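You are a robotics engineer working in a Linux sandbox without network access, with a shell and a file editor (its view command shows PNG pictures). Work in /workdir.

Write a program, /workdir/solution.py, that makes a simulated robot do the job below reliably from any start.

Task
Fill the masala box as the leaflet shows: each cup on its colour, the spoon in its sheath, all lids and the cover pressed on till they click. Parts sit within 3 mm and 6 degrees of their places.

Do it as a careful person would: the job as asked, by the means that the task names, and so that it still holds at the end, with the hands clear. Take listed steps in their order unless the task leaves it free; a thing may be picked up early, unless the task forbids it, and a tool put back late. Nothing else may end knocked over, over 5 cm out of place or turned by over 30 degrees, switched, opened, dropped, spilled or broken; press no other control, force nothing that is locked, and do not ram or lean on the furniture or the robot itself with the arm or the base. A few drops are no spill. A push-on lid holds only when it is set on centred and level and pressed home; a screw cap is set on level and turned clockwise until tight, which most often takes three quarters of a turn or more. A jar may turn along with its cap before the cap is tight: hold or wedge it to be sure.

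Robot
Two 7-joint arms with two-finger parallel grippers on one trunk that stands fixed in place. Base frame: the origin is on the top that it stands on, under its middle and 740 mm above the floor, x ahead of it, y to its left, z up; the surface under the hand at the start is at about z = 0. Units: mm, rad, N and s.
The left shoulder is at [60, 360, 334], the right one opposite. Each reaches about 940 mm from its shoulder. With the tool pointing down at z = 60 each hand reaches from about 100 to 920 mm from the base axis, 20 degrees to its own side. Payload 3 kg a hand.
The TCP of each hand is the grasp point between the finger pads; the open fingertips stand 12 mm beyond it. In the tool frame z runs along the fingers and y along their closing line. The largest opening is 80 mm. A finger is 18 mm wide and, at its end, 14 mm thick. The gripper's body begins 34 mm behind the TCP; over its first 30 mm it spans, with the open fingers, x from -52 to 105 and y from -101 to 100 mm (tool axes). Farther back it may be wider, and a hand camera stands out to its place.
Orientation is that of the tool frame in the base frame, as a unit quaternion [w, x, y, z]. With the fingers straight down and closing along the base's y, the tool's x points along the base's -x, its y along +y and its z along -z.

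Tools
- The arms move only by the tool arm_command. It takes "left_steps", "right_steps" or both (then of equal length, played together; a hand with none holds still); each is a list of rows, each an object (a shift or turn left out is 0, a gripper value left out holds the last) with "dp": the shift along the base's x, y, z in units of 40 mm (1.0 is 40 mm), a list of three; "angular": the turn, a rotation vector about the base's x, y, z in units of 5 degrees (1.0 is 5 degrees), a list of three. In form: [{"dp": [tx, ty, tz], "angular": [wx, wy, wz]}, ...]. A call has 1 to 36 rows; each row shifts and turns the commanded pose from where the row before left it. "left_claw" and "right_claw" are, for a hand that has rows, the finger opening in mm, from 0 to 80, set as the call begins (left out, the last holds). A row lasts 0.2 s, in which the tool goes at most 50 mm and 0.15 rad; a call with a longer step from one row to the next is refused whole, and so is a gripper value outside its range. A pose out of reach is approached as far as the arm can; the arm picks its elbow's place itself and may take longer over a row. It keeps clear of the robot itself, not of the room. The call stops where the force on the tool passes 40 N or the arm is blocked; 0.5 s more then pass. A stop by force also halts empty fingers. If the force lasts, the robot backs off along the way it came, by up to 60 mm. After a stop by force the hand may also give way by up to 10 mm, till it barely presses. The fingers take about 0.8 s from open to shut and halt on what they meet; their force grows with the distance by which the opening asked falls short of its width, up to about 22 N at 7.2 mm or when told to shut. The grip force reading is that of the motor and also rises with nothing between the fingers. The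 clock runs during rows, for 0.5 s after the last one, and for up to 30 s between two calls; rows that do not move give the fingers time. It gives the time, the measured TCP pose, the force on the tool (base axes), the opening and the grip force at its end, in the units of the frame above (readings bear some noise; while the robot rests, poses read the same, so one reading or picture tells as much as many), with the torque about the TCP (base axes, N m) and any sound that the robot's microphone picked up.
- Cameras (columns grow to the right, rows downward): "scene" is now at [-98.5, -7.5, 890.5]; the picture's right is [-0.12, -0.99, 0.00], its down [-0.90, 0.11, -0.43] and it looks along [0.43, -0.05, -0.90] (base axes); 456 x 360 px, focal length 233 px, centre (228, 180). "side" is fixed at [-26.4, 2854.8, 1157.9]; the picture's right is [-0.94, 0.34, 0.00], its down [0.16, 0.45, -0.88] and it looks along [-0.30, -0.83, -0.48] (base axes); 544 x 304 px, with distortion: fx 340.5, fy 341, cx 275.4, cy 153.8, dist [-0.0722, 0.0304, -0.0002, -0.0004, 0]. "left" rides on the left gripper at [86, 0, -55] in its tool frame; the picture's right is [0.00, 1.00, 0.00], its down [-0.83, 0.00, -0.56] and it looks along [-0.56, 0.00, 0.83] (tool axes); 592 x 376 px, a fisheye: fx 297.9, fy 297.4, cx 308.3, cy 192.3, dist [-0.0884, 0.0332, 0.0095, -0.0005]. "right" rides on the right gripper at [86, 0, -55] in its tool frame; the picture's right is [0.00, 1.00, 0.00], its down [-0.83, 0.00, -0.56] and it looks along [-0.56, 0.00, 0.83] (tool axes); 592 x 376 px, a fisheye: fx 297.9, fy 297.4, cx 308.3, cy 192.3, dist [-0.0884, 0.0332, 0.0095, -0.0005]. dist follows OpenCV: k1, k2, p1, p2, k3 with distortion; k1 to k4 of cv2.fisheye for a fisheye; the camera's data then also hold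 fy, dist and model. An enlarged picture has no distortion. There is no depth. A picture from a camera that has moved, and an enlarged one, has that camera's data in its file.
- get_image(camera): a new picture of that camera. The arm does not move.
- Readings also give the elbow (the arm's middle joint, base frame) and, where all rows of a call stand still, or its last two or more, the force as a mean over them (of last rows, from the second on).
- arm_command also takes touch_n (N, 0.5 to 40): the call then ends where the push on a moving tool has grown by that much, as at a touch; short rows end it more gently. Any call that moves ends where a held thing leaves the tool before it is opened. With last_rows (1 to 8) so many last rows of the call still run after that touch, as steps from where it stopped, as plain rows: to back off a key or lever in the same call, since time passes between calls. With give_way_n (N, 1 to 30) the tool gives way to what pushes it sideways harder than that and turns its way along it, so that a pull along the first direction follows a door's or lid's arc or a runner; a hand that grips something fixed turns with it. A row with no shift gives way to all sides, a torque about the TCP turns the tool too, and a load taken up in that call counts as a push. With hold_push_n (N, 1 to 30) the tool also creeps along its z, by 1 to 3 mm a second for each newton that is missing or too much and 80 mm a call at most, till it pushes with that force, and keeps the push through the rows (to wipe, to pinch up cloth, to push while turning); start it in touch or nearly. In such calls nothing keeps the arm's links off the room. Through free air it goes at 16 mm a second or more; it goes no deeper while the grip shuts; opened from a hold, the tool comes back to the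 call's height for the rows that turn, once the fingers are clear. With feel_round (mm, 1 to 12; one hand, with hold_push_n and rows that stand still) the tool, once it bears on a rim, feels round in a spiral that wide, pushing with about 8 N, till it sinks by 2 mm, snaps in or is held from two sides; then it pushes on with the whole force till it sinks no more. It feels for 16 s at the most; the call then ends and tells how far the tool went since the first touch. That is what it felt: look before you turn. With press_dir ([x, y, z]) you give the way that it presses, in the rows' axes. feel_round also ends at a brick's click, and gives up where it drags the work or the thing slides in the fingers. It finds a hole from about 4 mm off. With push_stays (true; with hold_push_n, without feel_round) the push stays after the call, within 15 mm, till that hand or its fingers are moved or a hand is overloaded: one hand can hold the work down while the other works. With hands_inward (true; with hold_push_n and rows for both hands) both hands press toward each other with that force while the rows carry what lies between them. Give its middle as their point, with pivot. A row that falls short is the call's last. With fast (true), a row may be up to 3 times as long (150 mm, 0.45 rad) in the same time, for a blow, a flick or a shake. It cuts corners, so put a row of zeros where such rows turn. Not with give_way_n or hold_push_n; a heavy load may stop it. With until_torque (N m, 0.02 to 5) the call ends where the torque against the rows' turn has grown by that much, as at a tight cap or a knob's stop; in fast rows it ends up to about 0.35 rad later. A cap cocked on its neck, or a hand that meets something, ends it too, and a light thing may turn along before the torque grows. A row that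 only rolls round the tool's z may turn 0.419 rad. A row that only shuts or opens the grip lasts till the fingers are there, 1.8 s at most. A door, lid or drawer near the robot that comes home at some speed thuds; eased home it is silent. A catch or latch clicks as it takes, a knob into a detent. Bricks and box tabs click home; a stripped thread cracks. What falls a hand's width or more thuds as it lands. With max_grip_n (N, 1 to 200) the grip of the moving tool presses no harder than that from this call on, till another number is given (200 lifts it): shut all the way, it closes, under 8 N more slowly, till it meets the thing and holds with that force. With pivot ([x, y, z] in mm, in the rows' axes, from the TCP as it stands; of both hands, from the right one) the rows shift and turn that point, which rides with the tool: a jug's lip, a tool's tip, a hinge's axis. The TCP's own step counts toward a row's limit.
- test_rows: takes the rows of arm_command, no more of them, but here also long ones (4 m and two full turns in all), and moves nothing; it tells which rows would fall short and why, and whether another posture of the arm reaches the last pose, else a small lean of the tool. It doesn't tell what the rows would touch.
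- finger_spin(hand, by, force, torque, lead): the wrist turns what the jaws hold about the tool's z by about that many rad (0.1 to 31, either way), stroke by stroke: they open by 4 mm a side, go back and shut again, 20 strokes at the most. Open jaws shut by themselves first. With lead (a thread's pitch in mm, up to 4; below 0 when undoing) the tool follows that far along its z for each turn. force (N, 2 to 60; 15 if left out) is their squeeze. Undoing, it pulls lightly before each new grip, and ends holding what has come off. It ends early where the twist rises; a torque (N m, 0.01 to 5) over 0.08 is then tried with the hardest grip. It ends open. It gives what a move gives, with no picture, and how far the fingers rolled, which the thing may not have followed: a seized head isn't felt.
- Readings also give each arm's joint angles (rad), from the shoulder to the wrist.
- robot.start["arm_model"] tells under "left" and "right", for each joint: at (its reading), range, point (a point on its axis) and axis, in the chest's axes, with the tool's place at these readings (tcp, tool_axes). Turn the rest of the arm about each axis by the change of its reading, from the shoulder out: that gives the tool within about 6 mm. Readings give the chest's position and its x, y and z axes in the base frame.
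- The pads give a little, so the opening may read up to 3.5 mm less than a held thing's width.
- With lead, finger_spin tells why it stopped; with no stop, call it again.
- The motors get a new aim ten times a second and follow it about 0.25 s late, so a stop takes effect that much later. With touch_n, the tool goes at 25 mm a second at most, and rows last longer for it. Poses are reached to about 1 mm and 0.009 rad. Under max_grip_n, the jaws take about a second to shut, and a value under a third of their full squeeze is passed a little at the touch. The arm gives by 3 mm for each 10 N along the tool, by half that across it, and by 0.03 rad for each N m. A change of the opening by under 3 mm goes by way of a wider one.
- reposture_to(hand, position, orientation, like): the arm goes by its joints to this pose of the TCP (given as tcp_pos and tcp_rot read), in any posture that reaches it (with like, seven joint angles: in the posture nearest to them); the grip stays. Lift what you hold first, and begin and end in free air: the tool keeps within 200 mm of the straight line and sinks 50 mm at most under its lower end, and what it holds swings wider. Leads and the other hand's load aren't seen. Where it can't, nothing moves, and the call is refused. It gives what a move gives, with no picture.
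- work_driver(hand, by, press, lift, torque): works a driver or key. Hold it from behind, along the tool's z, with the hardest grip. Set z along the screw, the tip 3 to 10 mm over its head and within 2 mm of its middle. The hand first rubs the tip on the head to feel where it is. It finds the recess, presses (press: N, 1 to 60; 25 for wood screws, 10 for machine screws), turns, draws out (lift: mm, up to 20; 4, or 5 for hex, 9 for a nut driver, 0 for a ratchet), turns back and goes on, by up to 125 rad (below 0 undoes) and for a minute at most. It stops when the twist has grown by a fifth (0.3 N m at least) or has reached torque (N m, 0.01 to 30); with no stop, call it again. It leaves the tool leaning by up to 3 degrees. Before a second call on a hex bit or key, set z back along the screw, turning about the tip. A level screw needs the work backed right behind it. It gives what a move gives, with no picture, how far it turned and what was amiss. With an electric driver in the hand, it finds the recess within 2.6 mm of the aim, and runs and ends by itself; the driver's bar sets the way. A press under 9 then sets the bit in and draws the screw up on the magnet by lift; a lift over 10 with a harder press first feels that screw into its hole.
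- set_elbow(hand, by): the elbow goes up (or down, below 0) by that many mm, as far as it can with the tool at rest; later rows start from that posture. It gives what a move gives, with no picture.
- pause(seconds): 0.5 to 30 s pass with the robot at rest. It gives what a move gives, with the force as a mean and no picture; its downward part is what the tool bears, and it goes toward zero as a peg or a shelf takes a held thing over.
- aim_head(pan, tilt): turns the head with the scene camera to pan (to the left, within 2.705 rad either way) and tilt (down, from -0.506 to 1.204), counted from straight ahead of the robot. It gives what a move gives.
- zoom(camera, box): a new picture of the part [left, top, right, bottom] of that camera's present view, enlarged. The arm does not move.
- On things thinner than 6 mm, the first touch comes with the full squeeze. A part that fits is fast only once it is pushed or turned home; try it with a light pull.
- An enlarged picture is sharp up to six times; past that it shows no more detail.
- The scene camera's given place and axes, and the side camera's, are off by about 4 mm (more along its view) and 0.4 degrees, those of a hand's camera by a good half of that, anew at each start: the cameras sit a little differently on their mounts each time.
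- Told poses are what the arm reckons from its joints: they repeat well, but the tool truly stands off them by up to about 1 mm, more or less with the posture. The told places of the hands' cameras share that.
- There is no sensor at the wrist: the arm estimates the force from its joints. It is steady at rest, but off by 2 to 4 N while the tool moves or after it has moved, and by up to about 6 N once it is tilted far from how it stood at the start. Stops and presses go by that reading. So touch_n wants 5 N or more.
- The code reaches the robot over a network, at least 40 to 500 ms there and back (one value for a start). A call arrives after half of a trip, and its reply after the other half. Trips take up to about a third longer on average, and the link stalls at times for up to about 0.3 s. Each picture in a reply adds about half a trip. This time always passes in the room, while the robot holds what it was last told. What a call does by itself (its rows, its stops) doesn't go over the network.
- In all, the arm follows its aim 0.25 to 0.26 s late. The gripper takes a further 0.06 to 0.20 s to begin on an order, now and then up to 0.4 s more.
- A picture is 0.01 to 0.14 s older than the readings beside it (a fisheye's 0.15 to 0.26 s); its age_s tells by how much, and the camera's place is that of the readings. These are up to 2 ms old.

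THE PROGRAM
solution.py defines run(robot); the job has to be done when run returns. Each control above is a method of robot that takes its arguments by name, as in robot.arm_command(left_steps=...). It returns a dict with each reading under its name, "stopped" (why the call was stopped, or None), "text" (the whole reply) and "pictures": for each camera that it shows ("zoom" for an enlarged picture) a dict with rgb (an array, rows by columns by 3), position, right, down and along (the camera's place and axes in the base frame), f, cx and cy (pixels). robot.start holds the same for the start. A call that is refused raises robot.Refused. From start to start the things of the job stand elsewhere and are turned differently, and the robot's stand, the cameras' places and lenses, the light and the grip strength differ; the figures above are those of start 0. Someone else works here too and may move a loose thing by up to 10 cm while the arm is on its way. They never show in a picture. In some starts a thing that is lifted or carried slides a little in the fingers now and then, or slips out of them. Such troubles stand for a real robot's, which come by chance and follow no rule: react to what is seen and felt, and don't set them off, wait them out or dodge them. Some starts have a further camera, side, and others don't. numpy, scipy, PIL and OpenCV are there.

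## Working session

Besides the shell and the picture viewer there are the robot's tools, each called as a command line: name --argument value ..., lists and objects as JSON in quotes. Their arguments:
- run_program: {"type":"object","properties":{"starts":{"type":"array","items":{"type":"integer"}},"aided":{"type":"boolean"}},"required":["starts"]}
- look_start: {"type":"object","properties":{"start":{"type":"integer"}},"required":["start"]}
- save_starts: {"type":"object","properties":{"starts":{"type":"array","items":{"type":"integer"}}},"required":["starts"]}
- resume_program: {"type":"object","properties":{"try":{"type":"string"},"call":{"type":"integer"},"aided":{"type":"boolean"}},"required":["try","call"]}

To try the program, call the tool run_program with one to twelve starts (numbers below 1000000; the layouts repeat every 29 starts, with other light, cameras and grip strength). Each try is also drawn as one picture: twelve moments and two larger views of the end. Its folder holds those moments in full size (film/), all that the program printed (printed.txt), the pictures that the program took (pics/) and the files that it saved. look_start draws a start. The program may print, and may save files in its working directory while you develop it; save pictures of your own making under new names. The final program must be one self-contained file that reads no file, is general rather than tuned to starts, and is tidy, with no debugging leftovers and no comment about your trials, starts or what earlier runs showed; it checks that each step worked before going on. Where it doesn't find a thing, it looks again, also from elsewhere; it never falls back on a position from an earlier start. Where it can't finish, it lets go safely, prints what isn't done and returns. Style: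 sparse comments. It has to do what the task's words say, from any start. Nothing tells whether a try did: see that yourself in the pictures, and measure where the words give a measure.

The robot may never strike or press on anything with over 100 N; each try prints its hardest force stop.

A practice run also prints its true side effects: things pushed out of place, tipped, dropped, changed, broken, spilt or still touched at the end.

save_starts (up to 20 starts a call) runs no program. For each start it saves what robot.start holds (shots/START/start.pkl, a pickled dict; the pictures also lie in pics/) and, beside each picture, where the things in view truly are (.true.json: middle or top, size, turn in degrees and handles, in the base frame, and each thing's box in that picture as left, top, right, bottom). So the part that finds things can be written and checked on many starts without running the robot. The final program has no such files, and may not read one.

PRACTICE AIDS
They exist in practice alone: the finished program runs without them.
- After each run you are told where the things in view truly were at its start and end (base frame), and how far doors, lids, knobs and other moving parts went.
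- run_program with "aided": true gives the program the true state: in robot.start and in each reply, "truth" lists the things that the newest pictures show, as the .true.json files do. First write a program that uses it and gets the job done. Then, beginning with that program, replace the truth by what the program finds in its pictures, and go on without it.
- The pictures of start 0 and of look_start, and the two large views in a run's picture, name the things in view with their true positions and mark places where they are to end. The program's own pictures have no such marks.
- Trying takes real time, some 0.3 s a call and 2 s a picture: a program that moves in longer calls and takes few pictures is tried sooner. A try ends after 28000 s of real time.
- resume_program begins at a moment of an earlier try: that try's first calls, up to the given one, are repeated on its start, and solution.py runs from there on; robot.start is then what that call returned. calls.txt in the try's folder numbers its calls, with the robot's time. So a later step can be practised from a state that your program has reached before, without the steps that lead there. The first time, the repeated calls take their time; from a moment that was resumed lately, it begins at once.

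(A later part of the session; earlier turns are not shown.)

```bash
cd /workdir; cat dev/src/00_head.py dev/src/10_view.py dev/src/20_world.py dev/src/22_fit.py
```

```text
"""Fills the masala box: spoon into its sheath, each cup capped and set on its colour, cover on.

Units are mm, rad and N, in the robot's base frame.
"""
from copy import copy
from dataclasses import dataclass, field, replace
from functools import partial
from itertools import islice

import cv2
import numpy as np
from scipy.optimize import linear_sum_assignment
from scipy.sparse.csgraph import dijkstra
from scipy.spatial.transform import Rotation

UP = np.array([0.0, 0.0, 1.0])
DOWN = np.diag([-1.0, 1.0, -1.0])
YAWS = np.radians(np.arange(-180, 180, 20))
RANDOM = np.random.default_rng(0)


class Trouble(Exception):
    """A step did not work; it may be tried again after a new look."""


class NoWay(Trouble):
    """An arm cannot get to where it is wanted."""


class Lost(Trouble):
    """It is not known where a thing is."""


class Missing(Lost):
    """A look over the whole table did not show a thing."""


# ---------------------------------------------------------------- geometry

def unit(v):
    return v / np.linalg.norm(v, axis=-1, keepdims=True)


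def wrap(angle):
    return (angle + np.pi) % (2 * np.pi) - np.pi


def turn(vector):
    return Rotation.from_rotvec(vector).as_matrix()


def rot(axis, angle):
    """Rotation(s) about the x (0), y (1) or z (2) axis."""
    angle = np.asarray(angle, float)
    m = np.zeros(angle.shape + (3, 3))
    i, j = (axis + 1) % 3, (axis + 2) % 3
    m[..., axis, axis] = 1
    m[..., i, i] = m[..., j, j] = np.cos(angle)
    m[..., j, i] = np.sin(angle)
    m[..., i, j] = -np.sin(angle)
    return m


def between(a, b):
    return np.arccos(np.clip(np.sum(unit(a) * unit(b), -1), -1, 1))


def swing(a, b):
    """The smallest rotation that takes one direction to another."""
    about = np.cross(a, b)
    return turn(about / (np.linalg.norm(about) + 1e-12) * between(a, b))


def tool_down(yaw, pitch=0.0):
    """Fingers down; a pitch above 0 raises the camera and turns its view downward."""
    return rot(2, yaw) @ rot(1, pitch) @ DOWN


def apart(a, b):
    return np.linalg.norm((np.asarray(a) - b)[..., :2], axis=-1)


def place(points, origin, axes):
    """Points of a body (k, 3) at one or many poses."""
    return origin[..., None, :] + points @ np.swapaxes(axes, -1, -2)


def ring(radius, height, count):
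    a = np.arange(count) * 2 * np.pi / count
    return np.stack([radius * np.cos(a), radius * np.sin(a), np.full(count, float(height))], -1)


# ---------------------------------------------------------------- pictures

class Lens:
    """A camera at one place."""

    def __init__(self, picture, origin, axes):
        self.origin, self.axes = origin, axes
        self.size = np.array(picture["rgb"].shape[1::-1])
        self.focal = np.array([picture["f"], picture.get("fy", picture["f"])])
        self.centre = np.array([picture["cx"], picture["cy"]]) - 0.5
        self.fisheye = picture["dist"] if picture.get("model") == "fisheye" else None

    def project(self, points):
        local = (points - self.origin) @ self.axes
        across, depth = local[..., :2], local[..., 2:]
        if self.fisheye is None:
            return self.centre + self.focal * across / np.maximum(depth, 1)
        radius = np.linalg.norm(across, axis=-1, keepdims=True) + 1e-9
        angle = np.arctan2(radius, depth)
        return self.centre + self.focal * across / radius * angle * np.polyval([*self.fisheye[::-1], 1], angle ** 2)

    def pixel(self, point):
        """The size of a pixel at this point."""
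        return np.linalg.norm(point - self.origin) / self.focal[0]


class View(Lens):
    """A picture, its edges, and the part of it that is clear of the hand."""

    def __init__(self, picture, origin, axes):
        super().__init__(picture, origin, axes)
        self.rgb = picture["rgb"].astype(np.float32)
        self.clear = np.zeros(self.rgb.shape[:2], np.float32)
        self.clear[3:-3, 3:-3] = 1
        if self.fisheye is not None:
            rows, columns = np.indices(self.clear.shape)
            self.clear[np.hypot(columns - self.centre[0], rows - self.centre[1]) > 0.93 * self.focal[0]] = 0
        self.fields = {}

    def without(self, bodies):
        """The same view, less what these convex bodies hide."""
        view = copy(self)
        view.clear = self.clear.copy()
        for points in bodies:
            ahead = points[between(points - self.origin, self.axes[:, 2]) < 1.3]
            if len(ahead) > 2:
                cv2.fillConvexPoly(view.clear, cv2.convexHull(self.project(ahead).round().astype(np.int32)), 0)
        return view

    @staticmethod
    def sample(image, uv):
        if not uv.size:
            return np.zeros(uv.shape[:-1] + image.shape[2:], np.float32)
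        flat = uv.reshape(-1, 2).astype(np.float32)
        grid = np.pad(flat, ((0, -len(flat) % 256), (0, 0))).reshape(-1, 256, 2)
        values = cv2.remap(image, grid, None, cv2.INTER_LINEAR).reshape(-1, *image.shape[2:])
        return values[:len(flat)].reshape(uv.shape[:-1] + image.shape[2:])

    def colour(self, points):
        return self.sample(self.rgb, self.project(points))

    def shows(self, points):
        return self.sample(self.clear, self.project(points)) > 0.99

    def field(self, blur):
        if blur not in self.fields:
            if 0 not in self.fields:
                self.fields[0] = edge_field(self.rgb)
            self.fields[blur] = widened(self.fields[0], blur)
        return self.fields[blur]


def edge_field(rgb):
    """Thin edges, each as its doubled direction; all that are plain to see count alike."""
    smooth = cv2.GaussianBlur(rgb, None, 0.8)
    gx, gy = (cv2.Sobel(smooth, cv2.CV_32F, *order) / 8 for order in ((1, 0), (0, 1)))
    doubled = np.sum((gx + 1j * gy) ** 2, -1)
    strength = np.abs(doubled)
    normal = np.exp(0.5j * np.angle(doubled))
    rows, columns = np.indices(strength.shape)
    weight = strength / (strength + (0.025 * (smooth.mean(-1) + 40)) ** 2)
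    for side in (1, -1):
        beside = np.dstack([columns + side * normal.real, rows + side * normal.imag]).astype(np.float32)
        weight[strength < cv2.remap(strength, beside, None, cv2.INTER_LINEAR)] = 0
    return np.dstack([weight * (normal ** 2).real, weight * (normal ** 2).imag]).astype(np.float32)


def widened(edges, blur):
    return cv2.GaussianBlur(edges, None, blur) * np.float32(2.5 * blur)


# ---------------------------------------------------------------- the things

# Radius and height of the cylinder round each kind of thing.
SIZE = {"cup": (26.5, 37), "lid": (29.5, 24), "capped": (29.5, 54), "box": (100.5, 66),
        "cover": (105, 36), "spoon": (9, 58), "holder": (9, 20), "spot": (0, 0)}
WORK_AREA = ((40, 800), (-940, 620))
FLOOR_STEP = 5.0
BOARD_TOP = 12.0
LID_ON_CUP = 30.0
COVER_ON_BOX = 57.0
# The leaflet's order and seats, in the box's axes: x points at the sheath.
SEATS = {spice: rot(2, np.radians(angle)) @ [radius, 0, 4] for spice, radius, angle in (
    ("salt", 0, 0), ("chilli", 64, 30), ("pepper", 64, -30), ("cardamom", 64, 90), ("turmeric", 64, -90),
    ("fenugreek", 64, -150), ("coriander", 64, 150))}
SHEATH = np.array([85.8, 0.0, 4.0])
# Colours as log(red / green), log(green / blue), log(brightness).
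SPICE_TINTS = {"salt": (0.03, 0.03, 5.3), "chilli": (1.12, 0.28, 4.9), "pepper": (0.1, 0.05, 3.6),
               "cardamom": (-0.18, 0.68, 4.75), "turmeric": (0.31, 1.75, 5.2), "fenugreek": (0.5, 0.96, 4.9),
               "coriander": (0.31, 0.48, 4.8)}
LEAFLET_HEIGHT = 265.0
LEAFLET_NORMAL = unit(np.array([-265.0, 0.0, 193.0]))


@dataclass(eq=False)
class Thing:
    """A round thing, told by the middle of its foot and its axes."""
    kind: str
    pos: np.ndarray
    axes: np.ndarray = field(default_factory=lambda: np.eye(3))
    spice: str = None
    score: float = 0.0
    tint: np.ndarray = None

    @property
    def axis(self):
        return self.axes[:, 2]

    def at(self, height):
        return self.pos + height * self.axis

    @property
    def tilt(self):
        return between(self.axis, UP)

    def carried(self, origin, axes):
        """A thing given in these axes, as the base sees it."""
        return replace(self, pos=origin + axes @ self.pos, axes=axes @ self.axes)

    def seen_from(self, origin, axes):
        return replace(self, pos=(self.pos - origin) @ axes, axes=axes.T @ self.axes)

    def hull(self):
        radius, height = SIZE[self.kind]
        shoulder = height - {"lid": 14, "capped": 14, "cover": 24}.get(self.kind, 0)
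        foot = 4.5 if self.kind == "spoon" else radius + 0.5
        return place(np.vstack([ring(foot, 0, 16), ring(radius + 0.5, shoulder, 16), ring(8, height, 8)]), self.pos, self.axes)

    def gap(self, points, slim=False):
        """The distance to the thing; what is slim may reach into the box."""
        radius, height = SIZE[self.kind]
        d = points - self.pos
        h = d @ self.axis
        side = np.sqrt(np.maximum(np.sum(d * d, -1) - h * h, 0)) - radius
        if self.kind == "box" and slim:
            side = np.abs(side + 1) - 1
        gap = np.hypot(np.maximum(side, 0), np.maximum(h - height, 0))
        return gap + np.minimum(np.maximum(side, h - height), 0)


@dataclass
class Room:
    """What the arms have to keep clear of."""
    things: list = field(default_factory=list)
    back_wall: float = 670.0
    right_wall: float = -670.0
    leaflet: tuple = (480.0, -500.0, 250.0)
    floor: np.ndarray = None

    def gap(self, points, skip=(), slim=False):
        x, y, z = np.moveaxis(points, -1, 0)
        front, right, left = self.leaflet
        leaflet = np.max([(points - [front, 0, 0]) @ LEAFLET_NORMAL, right - y, y - left, z - LEAFLET_HEIGHT], 0)
        gap = np.min([leaflet, self.back_wall - x, y - self.right_wall], 0)
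        low = z < 200
        for thing in self.things:
            if thing not in skip:
                gap[low] = np.minimum(gap[low], thing.gap(points[low], slim))
        return gap

    def above_floor(self, points):
        """The height over the table where no board is near, else over a board."""
        if self.floor is None:
            return points[..., 2] - BOARD_TOP
        cell = np.clip(((points[..., :2] - self.floor[0, 0, :2]) / FLOOR_STEP).astype(int), 0, np.array(self.floor.shape[:2]) - 1)
        return points[..., 2] - np.minimum(3 * self.floor[cell[..., 0], cell[..., 1], 2], BOARD_TOP)

    def all(self, kind):
        return [t for t in self.things if t.kind == kind]


# ---------------------------------------------------------------- fitting shapes to pictures

# A shape has rows of point, tangent, the normals of two faces that meet there (none: always seen), and girth.
TOP, OUT, UNDER, IN = np.radians([90, 0, -90, 180])


def circle(radius, height, count, *faces):
    out = ring(1, 0, count)
    normals = [np.cos(face) * out + np.sin(face) * UP for face in (2 * faces)[:2]] or [0 * out] * 2
    return np.hstack([ring(radius, height, count), np.cross(UP, out), *normals, np.zeros((count, 1))])


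def flanks(radius, low, high, count):
    """The two sides of a cylinder, wherever the camera sees them."""
    return np.array([np.r_[height * UP, UP, np.zeros(6), side * radius]
                     for side in (1, -1) for height in np.linspace(low, high, count)])


def bowl_rim(count=32):
    """The upright oval of the spoon's bowl, which is open toward -x."""
    c, s, _ = ring(1, 0, count).T
    return np.stack([0 * c - 2, 8.3 * c, 47 + 11.2 * s, 0 * c, -8.3 * s, 11.2 * c] + [0 * c] * 7, 1)


def raised(shape, offset):
    return shape + np.r_[offset, np.zeros(10)]


LID_TOP = np.vstack([circle(24.65, 10, 40, TOP), circle(28.67, 10, 24, TOP), circle(29.67, 8.6, 32, TOP, OUT),
                     circle(6.7, 23, 20, TOP, OUT)])
SHAPES = {
    "cup": np.vstack([circle(24.55, 37, 40), circle(26.42, 35.8, 40), circle(26.5, 26.4, 24, OUT),
                      circle(26.6, 11.5, 24, OUT), circle(24.6, 30, 20, IN)]),
    "lid": np.vstack([LID_TOP, circle(29.67, 0, 12, OUT), circle(26.9, 1.3, 8, IN), circle(29.6, 0, 28, UNDER),
                      circle(27.7, 0, 32, UNDER), circle(24.5, 8, 24, UNDER), circle(6.7, 9, 10, UNDER),
                      circle(4.7, 7, 10, UNDER)]),
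    "capped": np.vstack([raised(LID_TOP, UP * LID_ON_CUP), circle(29.67, LID_ON_CUP, 12, OUT),
                         circle(26.6, 11.5, 24, OUT), circle(26.3, 0.7, 24, OUT, UNDER),
                         circle(26.6, 26.4, 24, -0.7), circle(24.3, 0, 40, UNDER),
                         flanks(26.6, 2, 18, 5), flanks(6.6, 44, 51, 3)]),
    "cover": np.vstack([circle(93.7, 12, 72), circle(102.3, 12, 36), circle(104.5, 9.3, 60), circle(13, 33, 16)]),
    "rim": np.vstack([circle(98.5, 66, 48), circle(100, 66, 60)]),
    "disc": circle(25.2, 0, 24),
    "sheath": np.vstack([circle(5, 23, 12), circle(8.7, 23, 12)]),
    "holder": np.vstack([circle(9, 20, 32), circle(6.1, 20, 16), circle(9, 0, 12, OUT)]),
    "bowl": bowl_rim(),
    "spoon": np.vstack([bowl_rim(), flanks(4, 1, 25, 13), circle(3.9, 0.3, 48, OUT)]),
}


def outline(view, shape, pos, axes):
    """A shape's points, their normals across the line of sight, and how well each faces the camera."""
    points, along, *faces = (shape[:, k:k + 3] @ np.swapaxes(axes, -1, -2) for k in (0, 3, 6, 9))
    points, girth = points + pos[..., None, :], shape[:, 12]
    sight = unit(view.origin - points)
    across = np.cross(along, sight)
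    facing = np.where(shape[:, 6:12].any(1), 6 * np.max(np.sum(sight * faces, -1), 0) - 0.6,
                      np.where(girth, 3 * np.linalg.norm(across, axis=-1) - 1, 1))
    return points + girth[:, None] * unit(across), unit(across), np.clip(facing, 0, 1)


def pull(view, points, across, blur):
    """For each point: how well it lies on an edge, how far off that edge is, and whether it is in view."""
    uv = view.project(points)
    step = view.project(points + across) - uv
    scale = np.linalg.norm(step, axis=-1)
    normal = step / scale[..., None]
    x, y = normal[..., 0], normal[..., 1]
    edge = view.sample(view.field(blur), uv + np.multiply.outer([-0.7 * blur, 0, 0.7 * blur], normal))
    behind, here, ahead = np.maximum(edge[..., 0] * (x * x - y * y) + edge[..., 1] * 2 * x * y, 0)
    offset = 2.4 * blur * (ahead - behind) / (behind + here + ahead + 0.05) / scale
    return np.minimum(here, 1), offset, view.sample(view.clear, uv)


def agreement(view, shape, thing, blur=1.0):
    """The share of a shape that lies on edges; it counts less when most of it is out of view."""
    points, across, seen = outline(view, shape, thing.pos, thing.axes)
    match, _, clear = pull(view, points, across, blur)
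    return np.sum(seen * clear * match, -1) / np.maximum(np.sum(seen * clear, -1), 0.4 * seen.sum(-1) + 1)


def fit(view, thing, leeway, shape=None, basis=np.eye(3), starts=40):
    """The best pose near a thing's. The leeway is three shifts and three turns along the basis."""
    shape = SHAPES[thing.kind] if shape is None else shape
    leeway, pixel = np.asarray(leeway, float), view.pixel(thing.pos)
    pivot = np.median(shape[:, 2])
    change = RANDOM.uniform(-0.8, 0.8, (starts, 6))
    change[::3, 3:5] = change[0] = 0
    coarse = int(np.clip(np.round(np.log2(leeway[:2].max() / pixel / 4)), 1, 4))
    for blur in 2.0 ** np.r_[coarse:0:-1, 1, 0]:
        for last in (False, False, False, True):
            axes = turn(change[:, 3:] * leeway[3:] @ basis.T) @ thing.axes
            middle = thing.at(pivot) + change[:, :3] * leeway[:3] @ basis.T
            points, across, seen = outline(view, shape, middle - pivot * axes[..., 2], axes)
            match, offset, clear = pull(view, points, across, blur)
            shown = seen * clear
            if last:
                break
            slope = np.concatenate([across @ basis, np.cross(points - middle[:, None], across) @ basis], -1) * leeway
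            weighted = np.swapaxes(slope * (shown * match)[..., None], 1, 2) / (blur * pixel) ** 2
            firmness = weighted @ slope + np.eye(6)
            change += np.linalg.solve(firmness, weighted @ offset[..., None] - change[..., None])[..., 0]
            change = np.clip(change, -1.2, 1.2)
        best = np.argsort(-np.sum(shown * (match - 0.3), 1))[:starts // 4]
        # Rims have several edges side by side: jolt the good poses by about that spacing.
        jolt = np.linalg.solve(np.swapaxes(np.linalg.cholesky(firmness[best]), 1, 2), RANDOM.normal(size=(len(best), 6, 3)))
        jolt *= 0.9 * np.sqrt(np.sum(shown * match, 1))[best, None, None] / (blur * pixel) / 2
        change = np.vstack([change[best], *(change[best] + np.moveaxis(np.clip(jolt, -0.7, 0.7), 2, 0))])
    found = replace(thing, pos=middle[best[0]] - pivot * axes[best[0], :, 2], axes=axes[best[0]])
    return replace(found, score=agreement(view, shape, found))
```

```bash
cd /workdir; cat dev/src/24_find.py dev/src/26_mount.py dev/src/30_arm.py
```

```text
# ---------------------------------------------------------------- finding things

FALLEN_TILTS = {"lid": (0, 35, 70, 150, 180), "capped": (0, 40, 85, 150), "cup": (0,), "cover": (0, 20), "spoon": (90, 270)}


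def tint(rgb):
    red, green, blue = np.moveaxis(np.log(rgb + 8), -1, 0)
    return np.stack([red - green, green - blue, np.log(rgb.max(-1) + 8)], -1)


def floor_kinds(rgb):
    """Where the table and where a board shows."""
    warm, yellow, bright = np.moveaxis(tint(rgb), -1, 0)
    return ((warm < -0.07) & (warm > -0.3) & (yellow > 0.02) & (yellow < 0.26),
            (warm > 0.1) & (warm < 0.38) & (yellow > -0.02) & (yellow < 0.2) & (bright > 3.5) & (bright < 4.85))


def from_above(view, height, step, slant=0.95):
    """A level grid of points under the camera, their colours, and which of them are seen."""
    reach = (view.origin[2] - height) * np.tan(slant)
    x, y = (np.arange(max(low, middle - reach), min(high, middle + reach), step)
            for middle, (low, high) in zip(view.origin, WORK_AREA))
    points = np.stack(np.broadcast_arrays(x[:, None], y, height), -1)
    uv = view.project(points)
    return points, view.sample(view.rgb, uv), (view.sample(view.clear, uv) > 0.99) & (apart(points, view.origin) < reach)


def peaks(score, least, spacing, most):
    top = (score >= cv2.dilate(score, np.ones((spacing, spacing)))) & (score > least)
    return np.argwhere(top)[np.argsort(-score[top])[:most]]


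def ring_places(view, radius, height, least, most):
    """Where a level or tilted ring of this radius may lie."""
    step = 1.5 if radius < 50 else 2.5
    points, rgb, seen = from_above(view, height, step)
    edges = widened(edge_field(rgb) * seen[..., None], 2.0)
    edges /= np.maximum(np.linalg.norm(edges, axis=-1, keepdims=True), 1)
    half, round_, best = int(radius / step) + 3, ring(1, 0, 360)[:, :2], 0
    for squash, angle in [(1, 0)] + [(0.8, a) for a in np.radians([0, 45, 90, 135]) if radius < 50]:
        axes = rot(2, angle)[:2, :2]
        cells = np.round(round_ * [squash, 1] @ axes.T * radius / step).astype(int) + half
        x, y = unit(round_ / [squash, 1] @ axes.T).T
        kernel = np.zeros((2 * half + 1, 2 * half + 1, 2), np.float32)
        np.add.at(kernel, (cells[:, 1], cells[:, 0]), np.stack([x * x - y * y, 2 * x * y], 1) / 360)
        best = np.maximum(best, sum(cv2.filter2D(edges[..., k], -1, kernel[..., k], borderType=cv2.BORDER_CONSTANT)
                                    for k in (0, 1)))
    return [points[i, j] for i, j in peaks(best * seen, least, 2 * half - 5, most)]


def on_floor(view, point, radius):
    around = point * [1, 1, 0] + ring(radius, 6, 36)
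    return np.sum(np.any(floor_kinds(view.colour(around)), 0) & view.shows(around)) > 8


def tint_gap(seen, spice):
    return np.linalg.norm((seen - SPICE_TINTS[spice]) * [1, 0.7, 0.3], axis=-1)


def filling(view, cup):
    """The colour of what is in a cup."""
    return tint(np.median(view.colour(place(np.vstack([ring(r, 31, 24) for r in (9, 13, 16)]), cup.pos, cup.axes)), 0))


def settle(view, thing, leeway, starts=40):
    """Fits a thing that stands on the table, on a board, or tilted on a board's edge."""
    top = np.median(SHAPES[thing.kind][:, 2])
    sight = view.origin - thing.at(top)

    def standing(height):
        return replace(thing, axes=np.eye(3), pos=thing.at(top) + sight * (height + top - thing.at(top)[2]) / sight[2] - top * UP)

    lean = 0.15 if thing.kind == "cover" else 0.5
    loose = [fit(view, guess, [leeway, leeway, rise, lean, lean, 0], starts=starts)
             for guess, rise in ((standing(7.5), 2.5), (thing, 5))]
    fits = [fit(view, standing(height), [leeway, leeway, 0.4, 0, 0, 0], starts=16) for height in (0, BOARD_TOP)]
    if thing.kind == "cover":
        return max(fits + loose, key=lambda t: t.score)
    return max(fits + [t for t in loose if 0.06 < t.tilt < 0.6], key=lambda t: t.score - 0.02 * (t.tilt > 0))


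def as_kind(kind, point, eye):
    """A thing of this kind near the table, its top on the line of sight through a point."""
    top = np.median(SHAPES[kind][:, 2])
    return Thing(kind, point + (eye - point) * (top + 6 - point[2]) / (eye - point)[2] - top * UP)


def small_things(view, kinds):
    """What may be cups, lids or capped cups."""
    for spot in ring_places(view, 26, 25, 0.3, 16):
        if between(view.origin - spot, UP) < 0.8 and on_floor(view, spot, 40):
            best = max((fit(view, as_kind(kind, spot, view.origin), [12, 12, 8, 0.5, 0.5, 0], starts=20) for kind in kinds),
                       key=lambda t: t.score)
            if best.score > 0.55 and view.shows(best.at(20) + ring(28, 0, 20)).mean() > 0.7:
                yield best


def identify(view, thing, kinds):
    """Which of the kinds a small thing is, from an enlarged picture."""
    top = thing.at(np.median(SHAPES[thing.kind][:, 2]))
    guesses = [thing if kind == thing.kind else as_kind(kind, top, view.origin) for kind in kinds]
    return max((settle(view, guess, 6, 24) for guess in guesses), key=lambda t: t.score)


def any_way_up(view, kind, middle, leeway):
    """Fits a thing that may lean or lie in any way, with its middle near a point."""
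    found = []
    for tilt in np.radians(FALLEN_TILTS[kind]):
        for yaw in np.radians([0, 90, 180, 270] if abs(np.sin(tilt)) > 0.1 else [0]):
            axes = rot(2, yaw) @ rot(1, tilt)
            guess = Thing(kind, middle - SIZE[kind][1] / 2 * axes[:, 2], axes)
            found.append(fit(view, guess, [*leeway, 0.3, 0.3, 0.9], starts=60))
    found.sort(key=lambda t: -t.score)
    return max((fit(view, t, [3, 3, 8, 0.15, 0.15, 0.1], starts=24) for t in found[:4]), key=lambda t: t.score)


def hidden_in_box(points, eye, seated):
    """Which points are hidden by the wall or by seated cups; all in the box's axes."""
    def lifted(height):
        return points + (eye - points) * (np.maximum(height - points[..., 2:], 0) / (eye[2] - points[..., 2:]))

    hidden = apart(lifted(66), np.zeros(3)) > 98
    for spice in seated:
        for height in (15, 30, 43):
            hidden |= (points[..., 2] < 30) & (apart(lifted(height), SEATS[spice]) < 29.5)
    return hidden


def box_inside(view, box, seated):
    """The edges in the box that can be seen: free seats and the lids of seated cups."""
    shape = np.vstack([raised(LID_TOP[::2], seat + UP * LID_ON_CUP) if spice in seated
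                       else raised(SHAPES["disc"], seat) for spice, seat in SEATS.items()])
    return shape[~hidden_in_box(shape[:, :3], (view.origin - box.pos) @ box.axes, seated)]


def fit_box(view, box, seated, leeway):
    inside = box_inside(view, box, seated)
    box = fit(view, box, leeway, np.vstack([SHAPES["rim"], inside]), starts=16)
    return replace(box, score=min(box.score, agreement(view, inside, box)))


def measure_box(view, box, seated, offset):
    """The box, placed best at the seat or sheath that has this offset."""
    box = fit_box(view, replace(box, pos=box.pos * [1, 1, 0]), seated, [8, 8, 1, 0, 0, 0.1])
    if box.score < 0.45:
        return None
    detail = (raised(SHAPES["sheath"], SHEATH * [1, 1, 0]) if np.allclose(offset, SHEATH) else
              raised(SHAPES["disc"], offset) if offset[2] < 10 else SHAPES["rim"])
    detail = detail[~hidden_in_box(detail[:, :3], (view.origin - box.pos) @ box.axes, seated)]
    near = fit(view, box, [1.5, 1.5, 0, 0, 0, 0], detail, starts=8) if len(detail) > 10 else box
    return near if near.score > 0.6 else box


def seat_tints(view, box, seated):
    """The colour at each seat that can be seen."""
    eye, tints = (view.origin - box.pos) @ box.axes, {}
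    for spice, seat in SEATS.items():
        spots = seat + ring(18, 30 * (spice in seated), 20)
        points = place(spots, box.pos, box.axes)
        seen = view.shows(points) & ~hidden_in_box(spots, eye, seated)
        if seen.sum() > 8:
            tints[spice] = tint(np.median(view.colour(points[seen]), 0))
    return tints


def boxes(view, seated):
    for spot in ring_places(view, 99, 66, 0.3, 2):
        rim = fit(view, Thing("box", spot * [1, 1, 0]), [12, 12, 3, 0, 0, 0], SHAPES["rim"], starts=8)
        options = []
        for yaw in np.radians(np.arange(0, 360, 6)):
            box = replace(rim, axes=rot(2, yaw))
            gaps = [min(tint_gap(seen, spice), 0.7) for spice, seen in seat_tints(view, box, seated).items()]
            if len(gaps) > 3:
                options.append((np.mean(gaps) - 0.2 * agreement(view, box_inside(view, box, seated), box, 4.0), yaw))
        if options and rim.score > 0.4:
            box = fit_box(view, replace(rim, axes=rot(2, min(options)[1])), seated, [6, 6, 3, 0, 0, 0.15])
            if box.score > 0.45:
                yield box


def covers(view):
    for spot in ring_places(view, 99, 20, 0.3, 2):
        cover = fit(view, Thing("cover", spot - 12 * UP), [14, 14, 8, 0.15, 0.15, 0], starts=20)
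        if cover.score > 0.55 and on_floor(view, spot, 60):
            yield cover


def holders(view):
    points, rgb, seen = from_above(view, BOARD_TOP + 20, 1.5, 0.7)
    warm, yellow, bright = np.moveaxis(tint(rgb), -1, 0)
    wood = seen & (warm > 0.08) & (warm < 0.32) & (yellow > 0.22) & (yellow < 0.6) & (bright > 4.5)
    share = [cv2.blur(wood.astype(np.float32), (size, size)) for size in (13, 31)]
    for i, j in peaks(share[0] - 2 * share[1], 0.12, 21, 5):
        holder = fit(view, Thing("holder", points[i, j] - 20 * UP), [7, 7, 0, 0, 0, 0], starts=12)
        if holder.score > 0.5 and on_floor(view, holder.pos, 20):
            yield holder


def measure_holder(view, thing):
    """The spoon's holder, or the spoon that stands in it."""
    holder = fit(view, replace(thing, kind="holder"), [8, 8, 1, 0, 0, 0], starts=20)
    if holder.score < 0.4:
        return None
    if thing.kind == "holder":
        return holder
    yaws = rot(2, np.radians(np.arange(0, 360, 3)))
    scores = agreement(view, SHAPES["bowl"], replace(holder, axes=yaws), 2.0)
    spoon = replace(holder, kind="spoon", axes=yaws[np.argmax(scores)])
    spoon = fit(view, spoon, [0.7, 0.7, 0.5, 0.03, 0.03, 0.1], SHAPES["bowl"], starts=12)
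    return spoon if spoon.score > 0.3 else None


def best_of(sightings, spacing):
    """One thing for each place, from (camera's place, thing) pairs: the clearest sighting of the likeliest kind."""
    def worth(pair):
        return pair[1].score - 0.3 * between(pair[0] - pair[1].pos, UP) ** 2

    things, rest = [], sorted(sightings, key=worth, reverse=True)
    while rest:
        middle = rest[0][1].at(20)
        same = [pair for pair in rest if apart(pair[1].at(20), middle) < spacing]
        rest = [pair for pair in rest if apart(pair[1].at(20), middle) >= spacing]
        things.append(max(same, key=lambda pair: sum((worth(p) - 0.4) ** 2 for p in same if p[1].kind == pair[1].kind))[1])
    return things


def name_cups(cups, spices):
    """Gives each spice the cup of its colour."""
    if not cups or not spices:
        return []
    cost = np.array([[tint_gap(cup.tint, spice) - 0.3 * cup.score for spice in spices] for cup in cups])
    return [replace(cups[i], spice=spices[j]) for i, j in zip(*linear_sum_assignment(np.minimum(cost, 0.3)))
            if cost[i, j] < 0.3]


def floor_grid():
    x, y = (np.arange(low, high, FLOOR_STEP) for low, high in WORK_AREA)
    return np.stack(np.broadcast_arrays(x[:, None], y, 4.0), -1)


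def floor_seen(view):
    return np.array(floor_kinds(view.colour(floor_grid()))) & view.shows(floor_grid())


def map_room(floor, room):
    """Finds the boards, the walls and the leaflet from where table and boards were seen."""
    points = floor_grid()
    x, y = points[:, 0, 0], points[0, :, 1]
    table, board = (cv2.morphologyEx(m.astype(np.uint8), cv2.MORPH_OPEN, np.ones((3, 3))) for m in floor)
    soft = [cv2.GaussianBlur(m.astype(np.float32), None, 20 / FLOOR_STEP) for m in (table & ~board, board & ~table)]
    room.floor = np.dstack([points[..., :2], BOARD_TOP * (soft[1] + 1e-3) / (soft[0] + soft[1] + 2e-3)])
    free = (table | board) > 0
    room.right_wall = y[np.argmax(free[(x > 150) & (x < 600)].mean(0) > 0.4)]
    room.back_wall = x[np.nonzero(free.sum(1) > 100 / FLOOR_STEP)[0].max(initial=len(x) // 2)]
    for thing in room.things:
        free |= apart(points, thing.pos) < SIZE[thing.kind][0] + 8
    taken = ~free & (x[:, None] > 400) & (x[:, None] < room.back_wall - 60) & (y > room.right_wall + 20) & (y < 480)
    taken = cv2.morphologyEx(taken.astype(np.uint8), cv2.MORPH_OPEN, np.ones((11, 41)))
    count, labels, stats, _ = cv2.connectedComponentsWithStats(taken)
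    if count > 1:
        rows, columns = np.nonzero(labels == 1 + np.argmax(stats[1:, cv2.CC_STAT_AREA]))
        room.leaflet = (x[rows.min()] - 5, y[columns.min()] - 10, y[columns.max()] + 10)


def mount_error(shots, box):
    """How a hand camera is shifted and turned on its mount (tool axes), from (view, tool axes) of the empty box."""
    leeway = np.r_[3, 3, 3, 0.006, 0.006, 0.006, 20, 20, 0.1]
    change, views = np.zeros(9), [copy(view) for view, _ in shots]
    for blur in np.repeat([8.0, 4.0, 2.0, 1.0], 5):
        firmness, force = np.diag(leeway ** -2.0), -change / leeway ** 2
        moved = replace(box, pos=box.pos * [1, 1, 0] + [*change[6:8], 0], axes=rot(2, change[8]) @ box.axes)
        for view, (told, tool) in zip(views, shots):
            view.origin, view.axes = told.origin + tool @ change[:3], turn(tool @ change[3:6]) @ told.axes
            shape = np.vstack([SHAPES["rim"], box_inside(view, moved, ())])
            points, across, seen = outline(view, shape, moved.pos, moved.axes)
            match, offset, clear = pull(view, points, across, blur)
            slope = np.hstack([-across @ tool, -np.cross(points - view.origin, across) @ tool,
                               across[:, :2], np.cross(points - moved.pos, across)[:, 2:]])
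            weighted = slope.T * seen * clear * match / (blur * view.pixel(moved.pos)) ** 2
            firmness, force = firmness + weighted @ slope, force + weighted @ offset
        change += np.linalg.solve(firmness, force)
    return change[:6], replace(moved, score=min(agreement(view, SHAPES["rim"], moved) for view in views))
# ---------------------------------------------------------------- the arms

UPPER_ARM = np.array([82.5, 0.0, 316.0])
FOREARM = np.array([-82.5, 0.0, 384.0])
WRIST_TO_TCP = np.array([-88.0, 0.0, 207.0])
# Balls (x, y, z, radius) round the links: shoulder, upper arm, elbow, forearm, wrist.
LINK_BALLS = [np.array(b, float) for b in (
    [(0, 60, 0, 62), (0, -60, 0, 62)],
    [(0, 0, 100, 62), (0, 0, 200, 62)],
    [(0, 55, 0, 60), (0, -55, 0, 60), (-82, 0, 110, 60)],
    [(0, 0, -200, 58), (0, 60, -120, 50), (0, 75, -50, 50), (0, 70, 0, 55)],
    [(0, 0, 0, 52), (-88, 0, 0, 50), (-88, 0, 60, 47)])]
LINK_RADII = np.concatenate(LINK_BALLS)[:, 3]
WRIST_BALLS = 6
HAND_BODY = np.array(
    [(x, y, z) for x in (-22, 22) for y in np.linspace(-101, 101, 9) for z in (-34, -50, -67, -83, -100)]
    + [(x, y, z) for x, z in ((-37, -40), (-52, -45), (-52, -64), (-52, -83), (94, -48), (107, -67), (70, -65))
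       for y in (-18, 0, 18)], float)


def finger_points(opening):
    half = opening / 2
    return np.array([(s * x, t * (half + y), z) for s in (-1, 0, 1) for t in (-1, 1)
                     for x, y, z in ((9, 0, 12), (9, 14, 12), (10, 14, -3), (11, 22, -12), (13, 31, -22))])


def hand_bodies(opening):
    """Convex bodies round the fingers and the palm."""
    fingers = finger_points(opening)
    fingers = np.vstack([fingers, fingers * [1, 1, 0] - 34 * UP]) * [1.15, 1, 1]
    palm = np.array([(x, y, z) for x in (25, -25) for y in np.linspace(-105, 105, 15) for z in (-30, -60)], float)
    return [palm] + [np.vstack([fingers[s * fingers[:, 1] > 0] + [0, s * y, 1] for y in (-0.5, 2)]) for s in (1, -1)]


class Arm:
    """Kinematics of one arm, with what is known of its hand."""

    def __init__(self, name, model, chest):
        self.name = name
        self.shoulder = np.add(chest, model["point"][0])
        self.low, self.high = np.array(model["range"]).T
        self.sign = np.ones(7)
        self.sign[::2] = np.sign(model["axis"][0][2])
        self.mount = None
        self.load = None
        self.opening = 80.0
        self.rest = None
        self.refused = []

    def forward(self, q):
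        """TCP, tool axes and the middles of the link balls for rows of joint angles."""
        q = np.atleast_2d(q) * self.sign
        r1 = rot(2, q[:, 0])
        r3 = r1 @ rot(1, q[:, 1]) @ rot(2, q[:, 2])
        r4 = r3 @ rot(1, q[:, 3])
        r5 = r4 @ rot(2, q[:, 4])
        r6 = r5 @ rot(1, q[:, 5])
        shoulder = np.tile(self.shoulder, (len(q), 1))
        elbow = shoulder + r3 @ UPPER_ARM
        wrist = elbow + r4 @ FOREARM
        frames = zip(LINK_BALLS, (shoulder, shoulder, elbow, wrist, wrist), (r1, r3, r4, r5, r6))
        balls = np.concatenate([place(b[:, :3], origin, axes) for b, origin, axes in frames], 1)
        return wrist + r6 @ WRIST_TO_TCP, r6 @ rot(2, q[:, 6]), balls

    def inverse(self, tcp, axes, roll):
        """Joint angles (4 branches, n, 7) for n poses, each with its last joint given; NaN if none."""
        r6 = axes @ rot(2, -roll)
        reach = tcp - self.shoulder - r6 @ WRIST_TO_TCP
        a, b = np.linalg.norm(UPPER_ARM), np.linalg.norm(FOREARM)
        v6 = np.einsum("nij,ni->nj", r6, reach)
        found = []
        with np.errstate(invalid="ignore"):
            q4 = (np.arccos((np.sum(reach ** 2, -1) - a * a - b * b) / (2 * a * b))
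                  + between(UPPER_ARM, UP) + between(FOREARM, UP))
            v4 = rot(1, -q4) @ UPPER_ARM + FOREARM
            for s in (1, -1):
                q6 = s * np.arccos(v4[:, 2] / np.hypot(v6[:, 0], v6[:, 2])) - np.arctan2(v6[:, 0], v6[:, 2])
                v5 = np.einsum("nij,nj->ni", rot(1, q6), v6)
                q5 = np.arctan2(0, v4[:, 0]) - np.arctan2(v5[:, 1], v5[:, 0])
                r3 = r6 @ rot(1, -q6) @ rot(2, -q5) @ rot(1, -q4)
                for t in (1, -1):
                    found.append(np.stack([
                        np.arctan2(t * r3[:, 1, 2], t * r3[:, 0, 2]), t * np.arccos(r3[:, 2, 2]),
                        np.arctan2(t * r3[:, 2, 1], -t * r3[:, 2, 0]), q4, q5, q6, roll], -1))
        middle = (self.low + self.high) / 2
        return wrap(np.array(found) * self.sign - middle) + middle

    def plain_roll(self, tcp, axes):
        """The last joint's angle that puts the wrist between the shoulder and the tool."""
        outward = np.einsum("nij,ni->nj", axes, (tcp - self.shoulder) * [1, 1, 0])
        return -np.arctan2(-outward[:, 1], -outward[:, 0])

    def slack(self, q):
        return np.nan_to_num(np.minimum(q - self.low, self.high - q).min(-1), nan=-1.0)
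```

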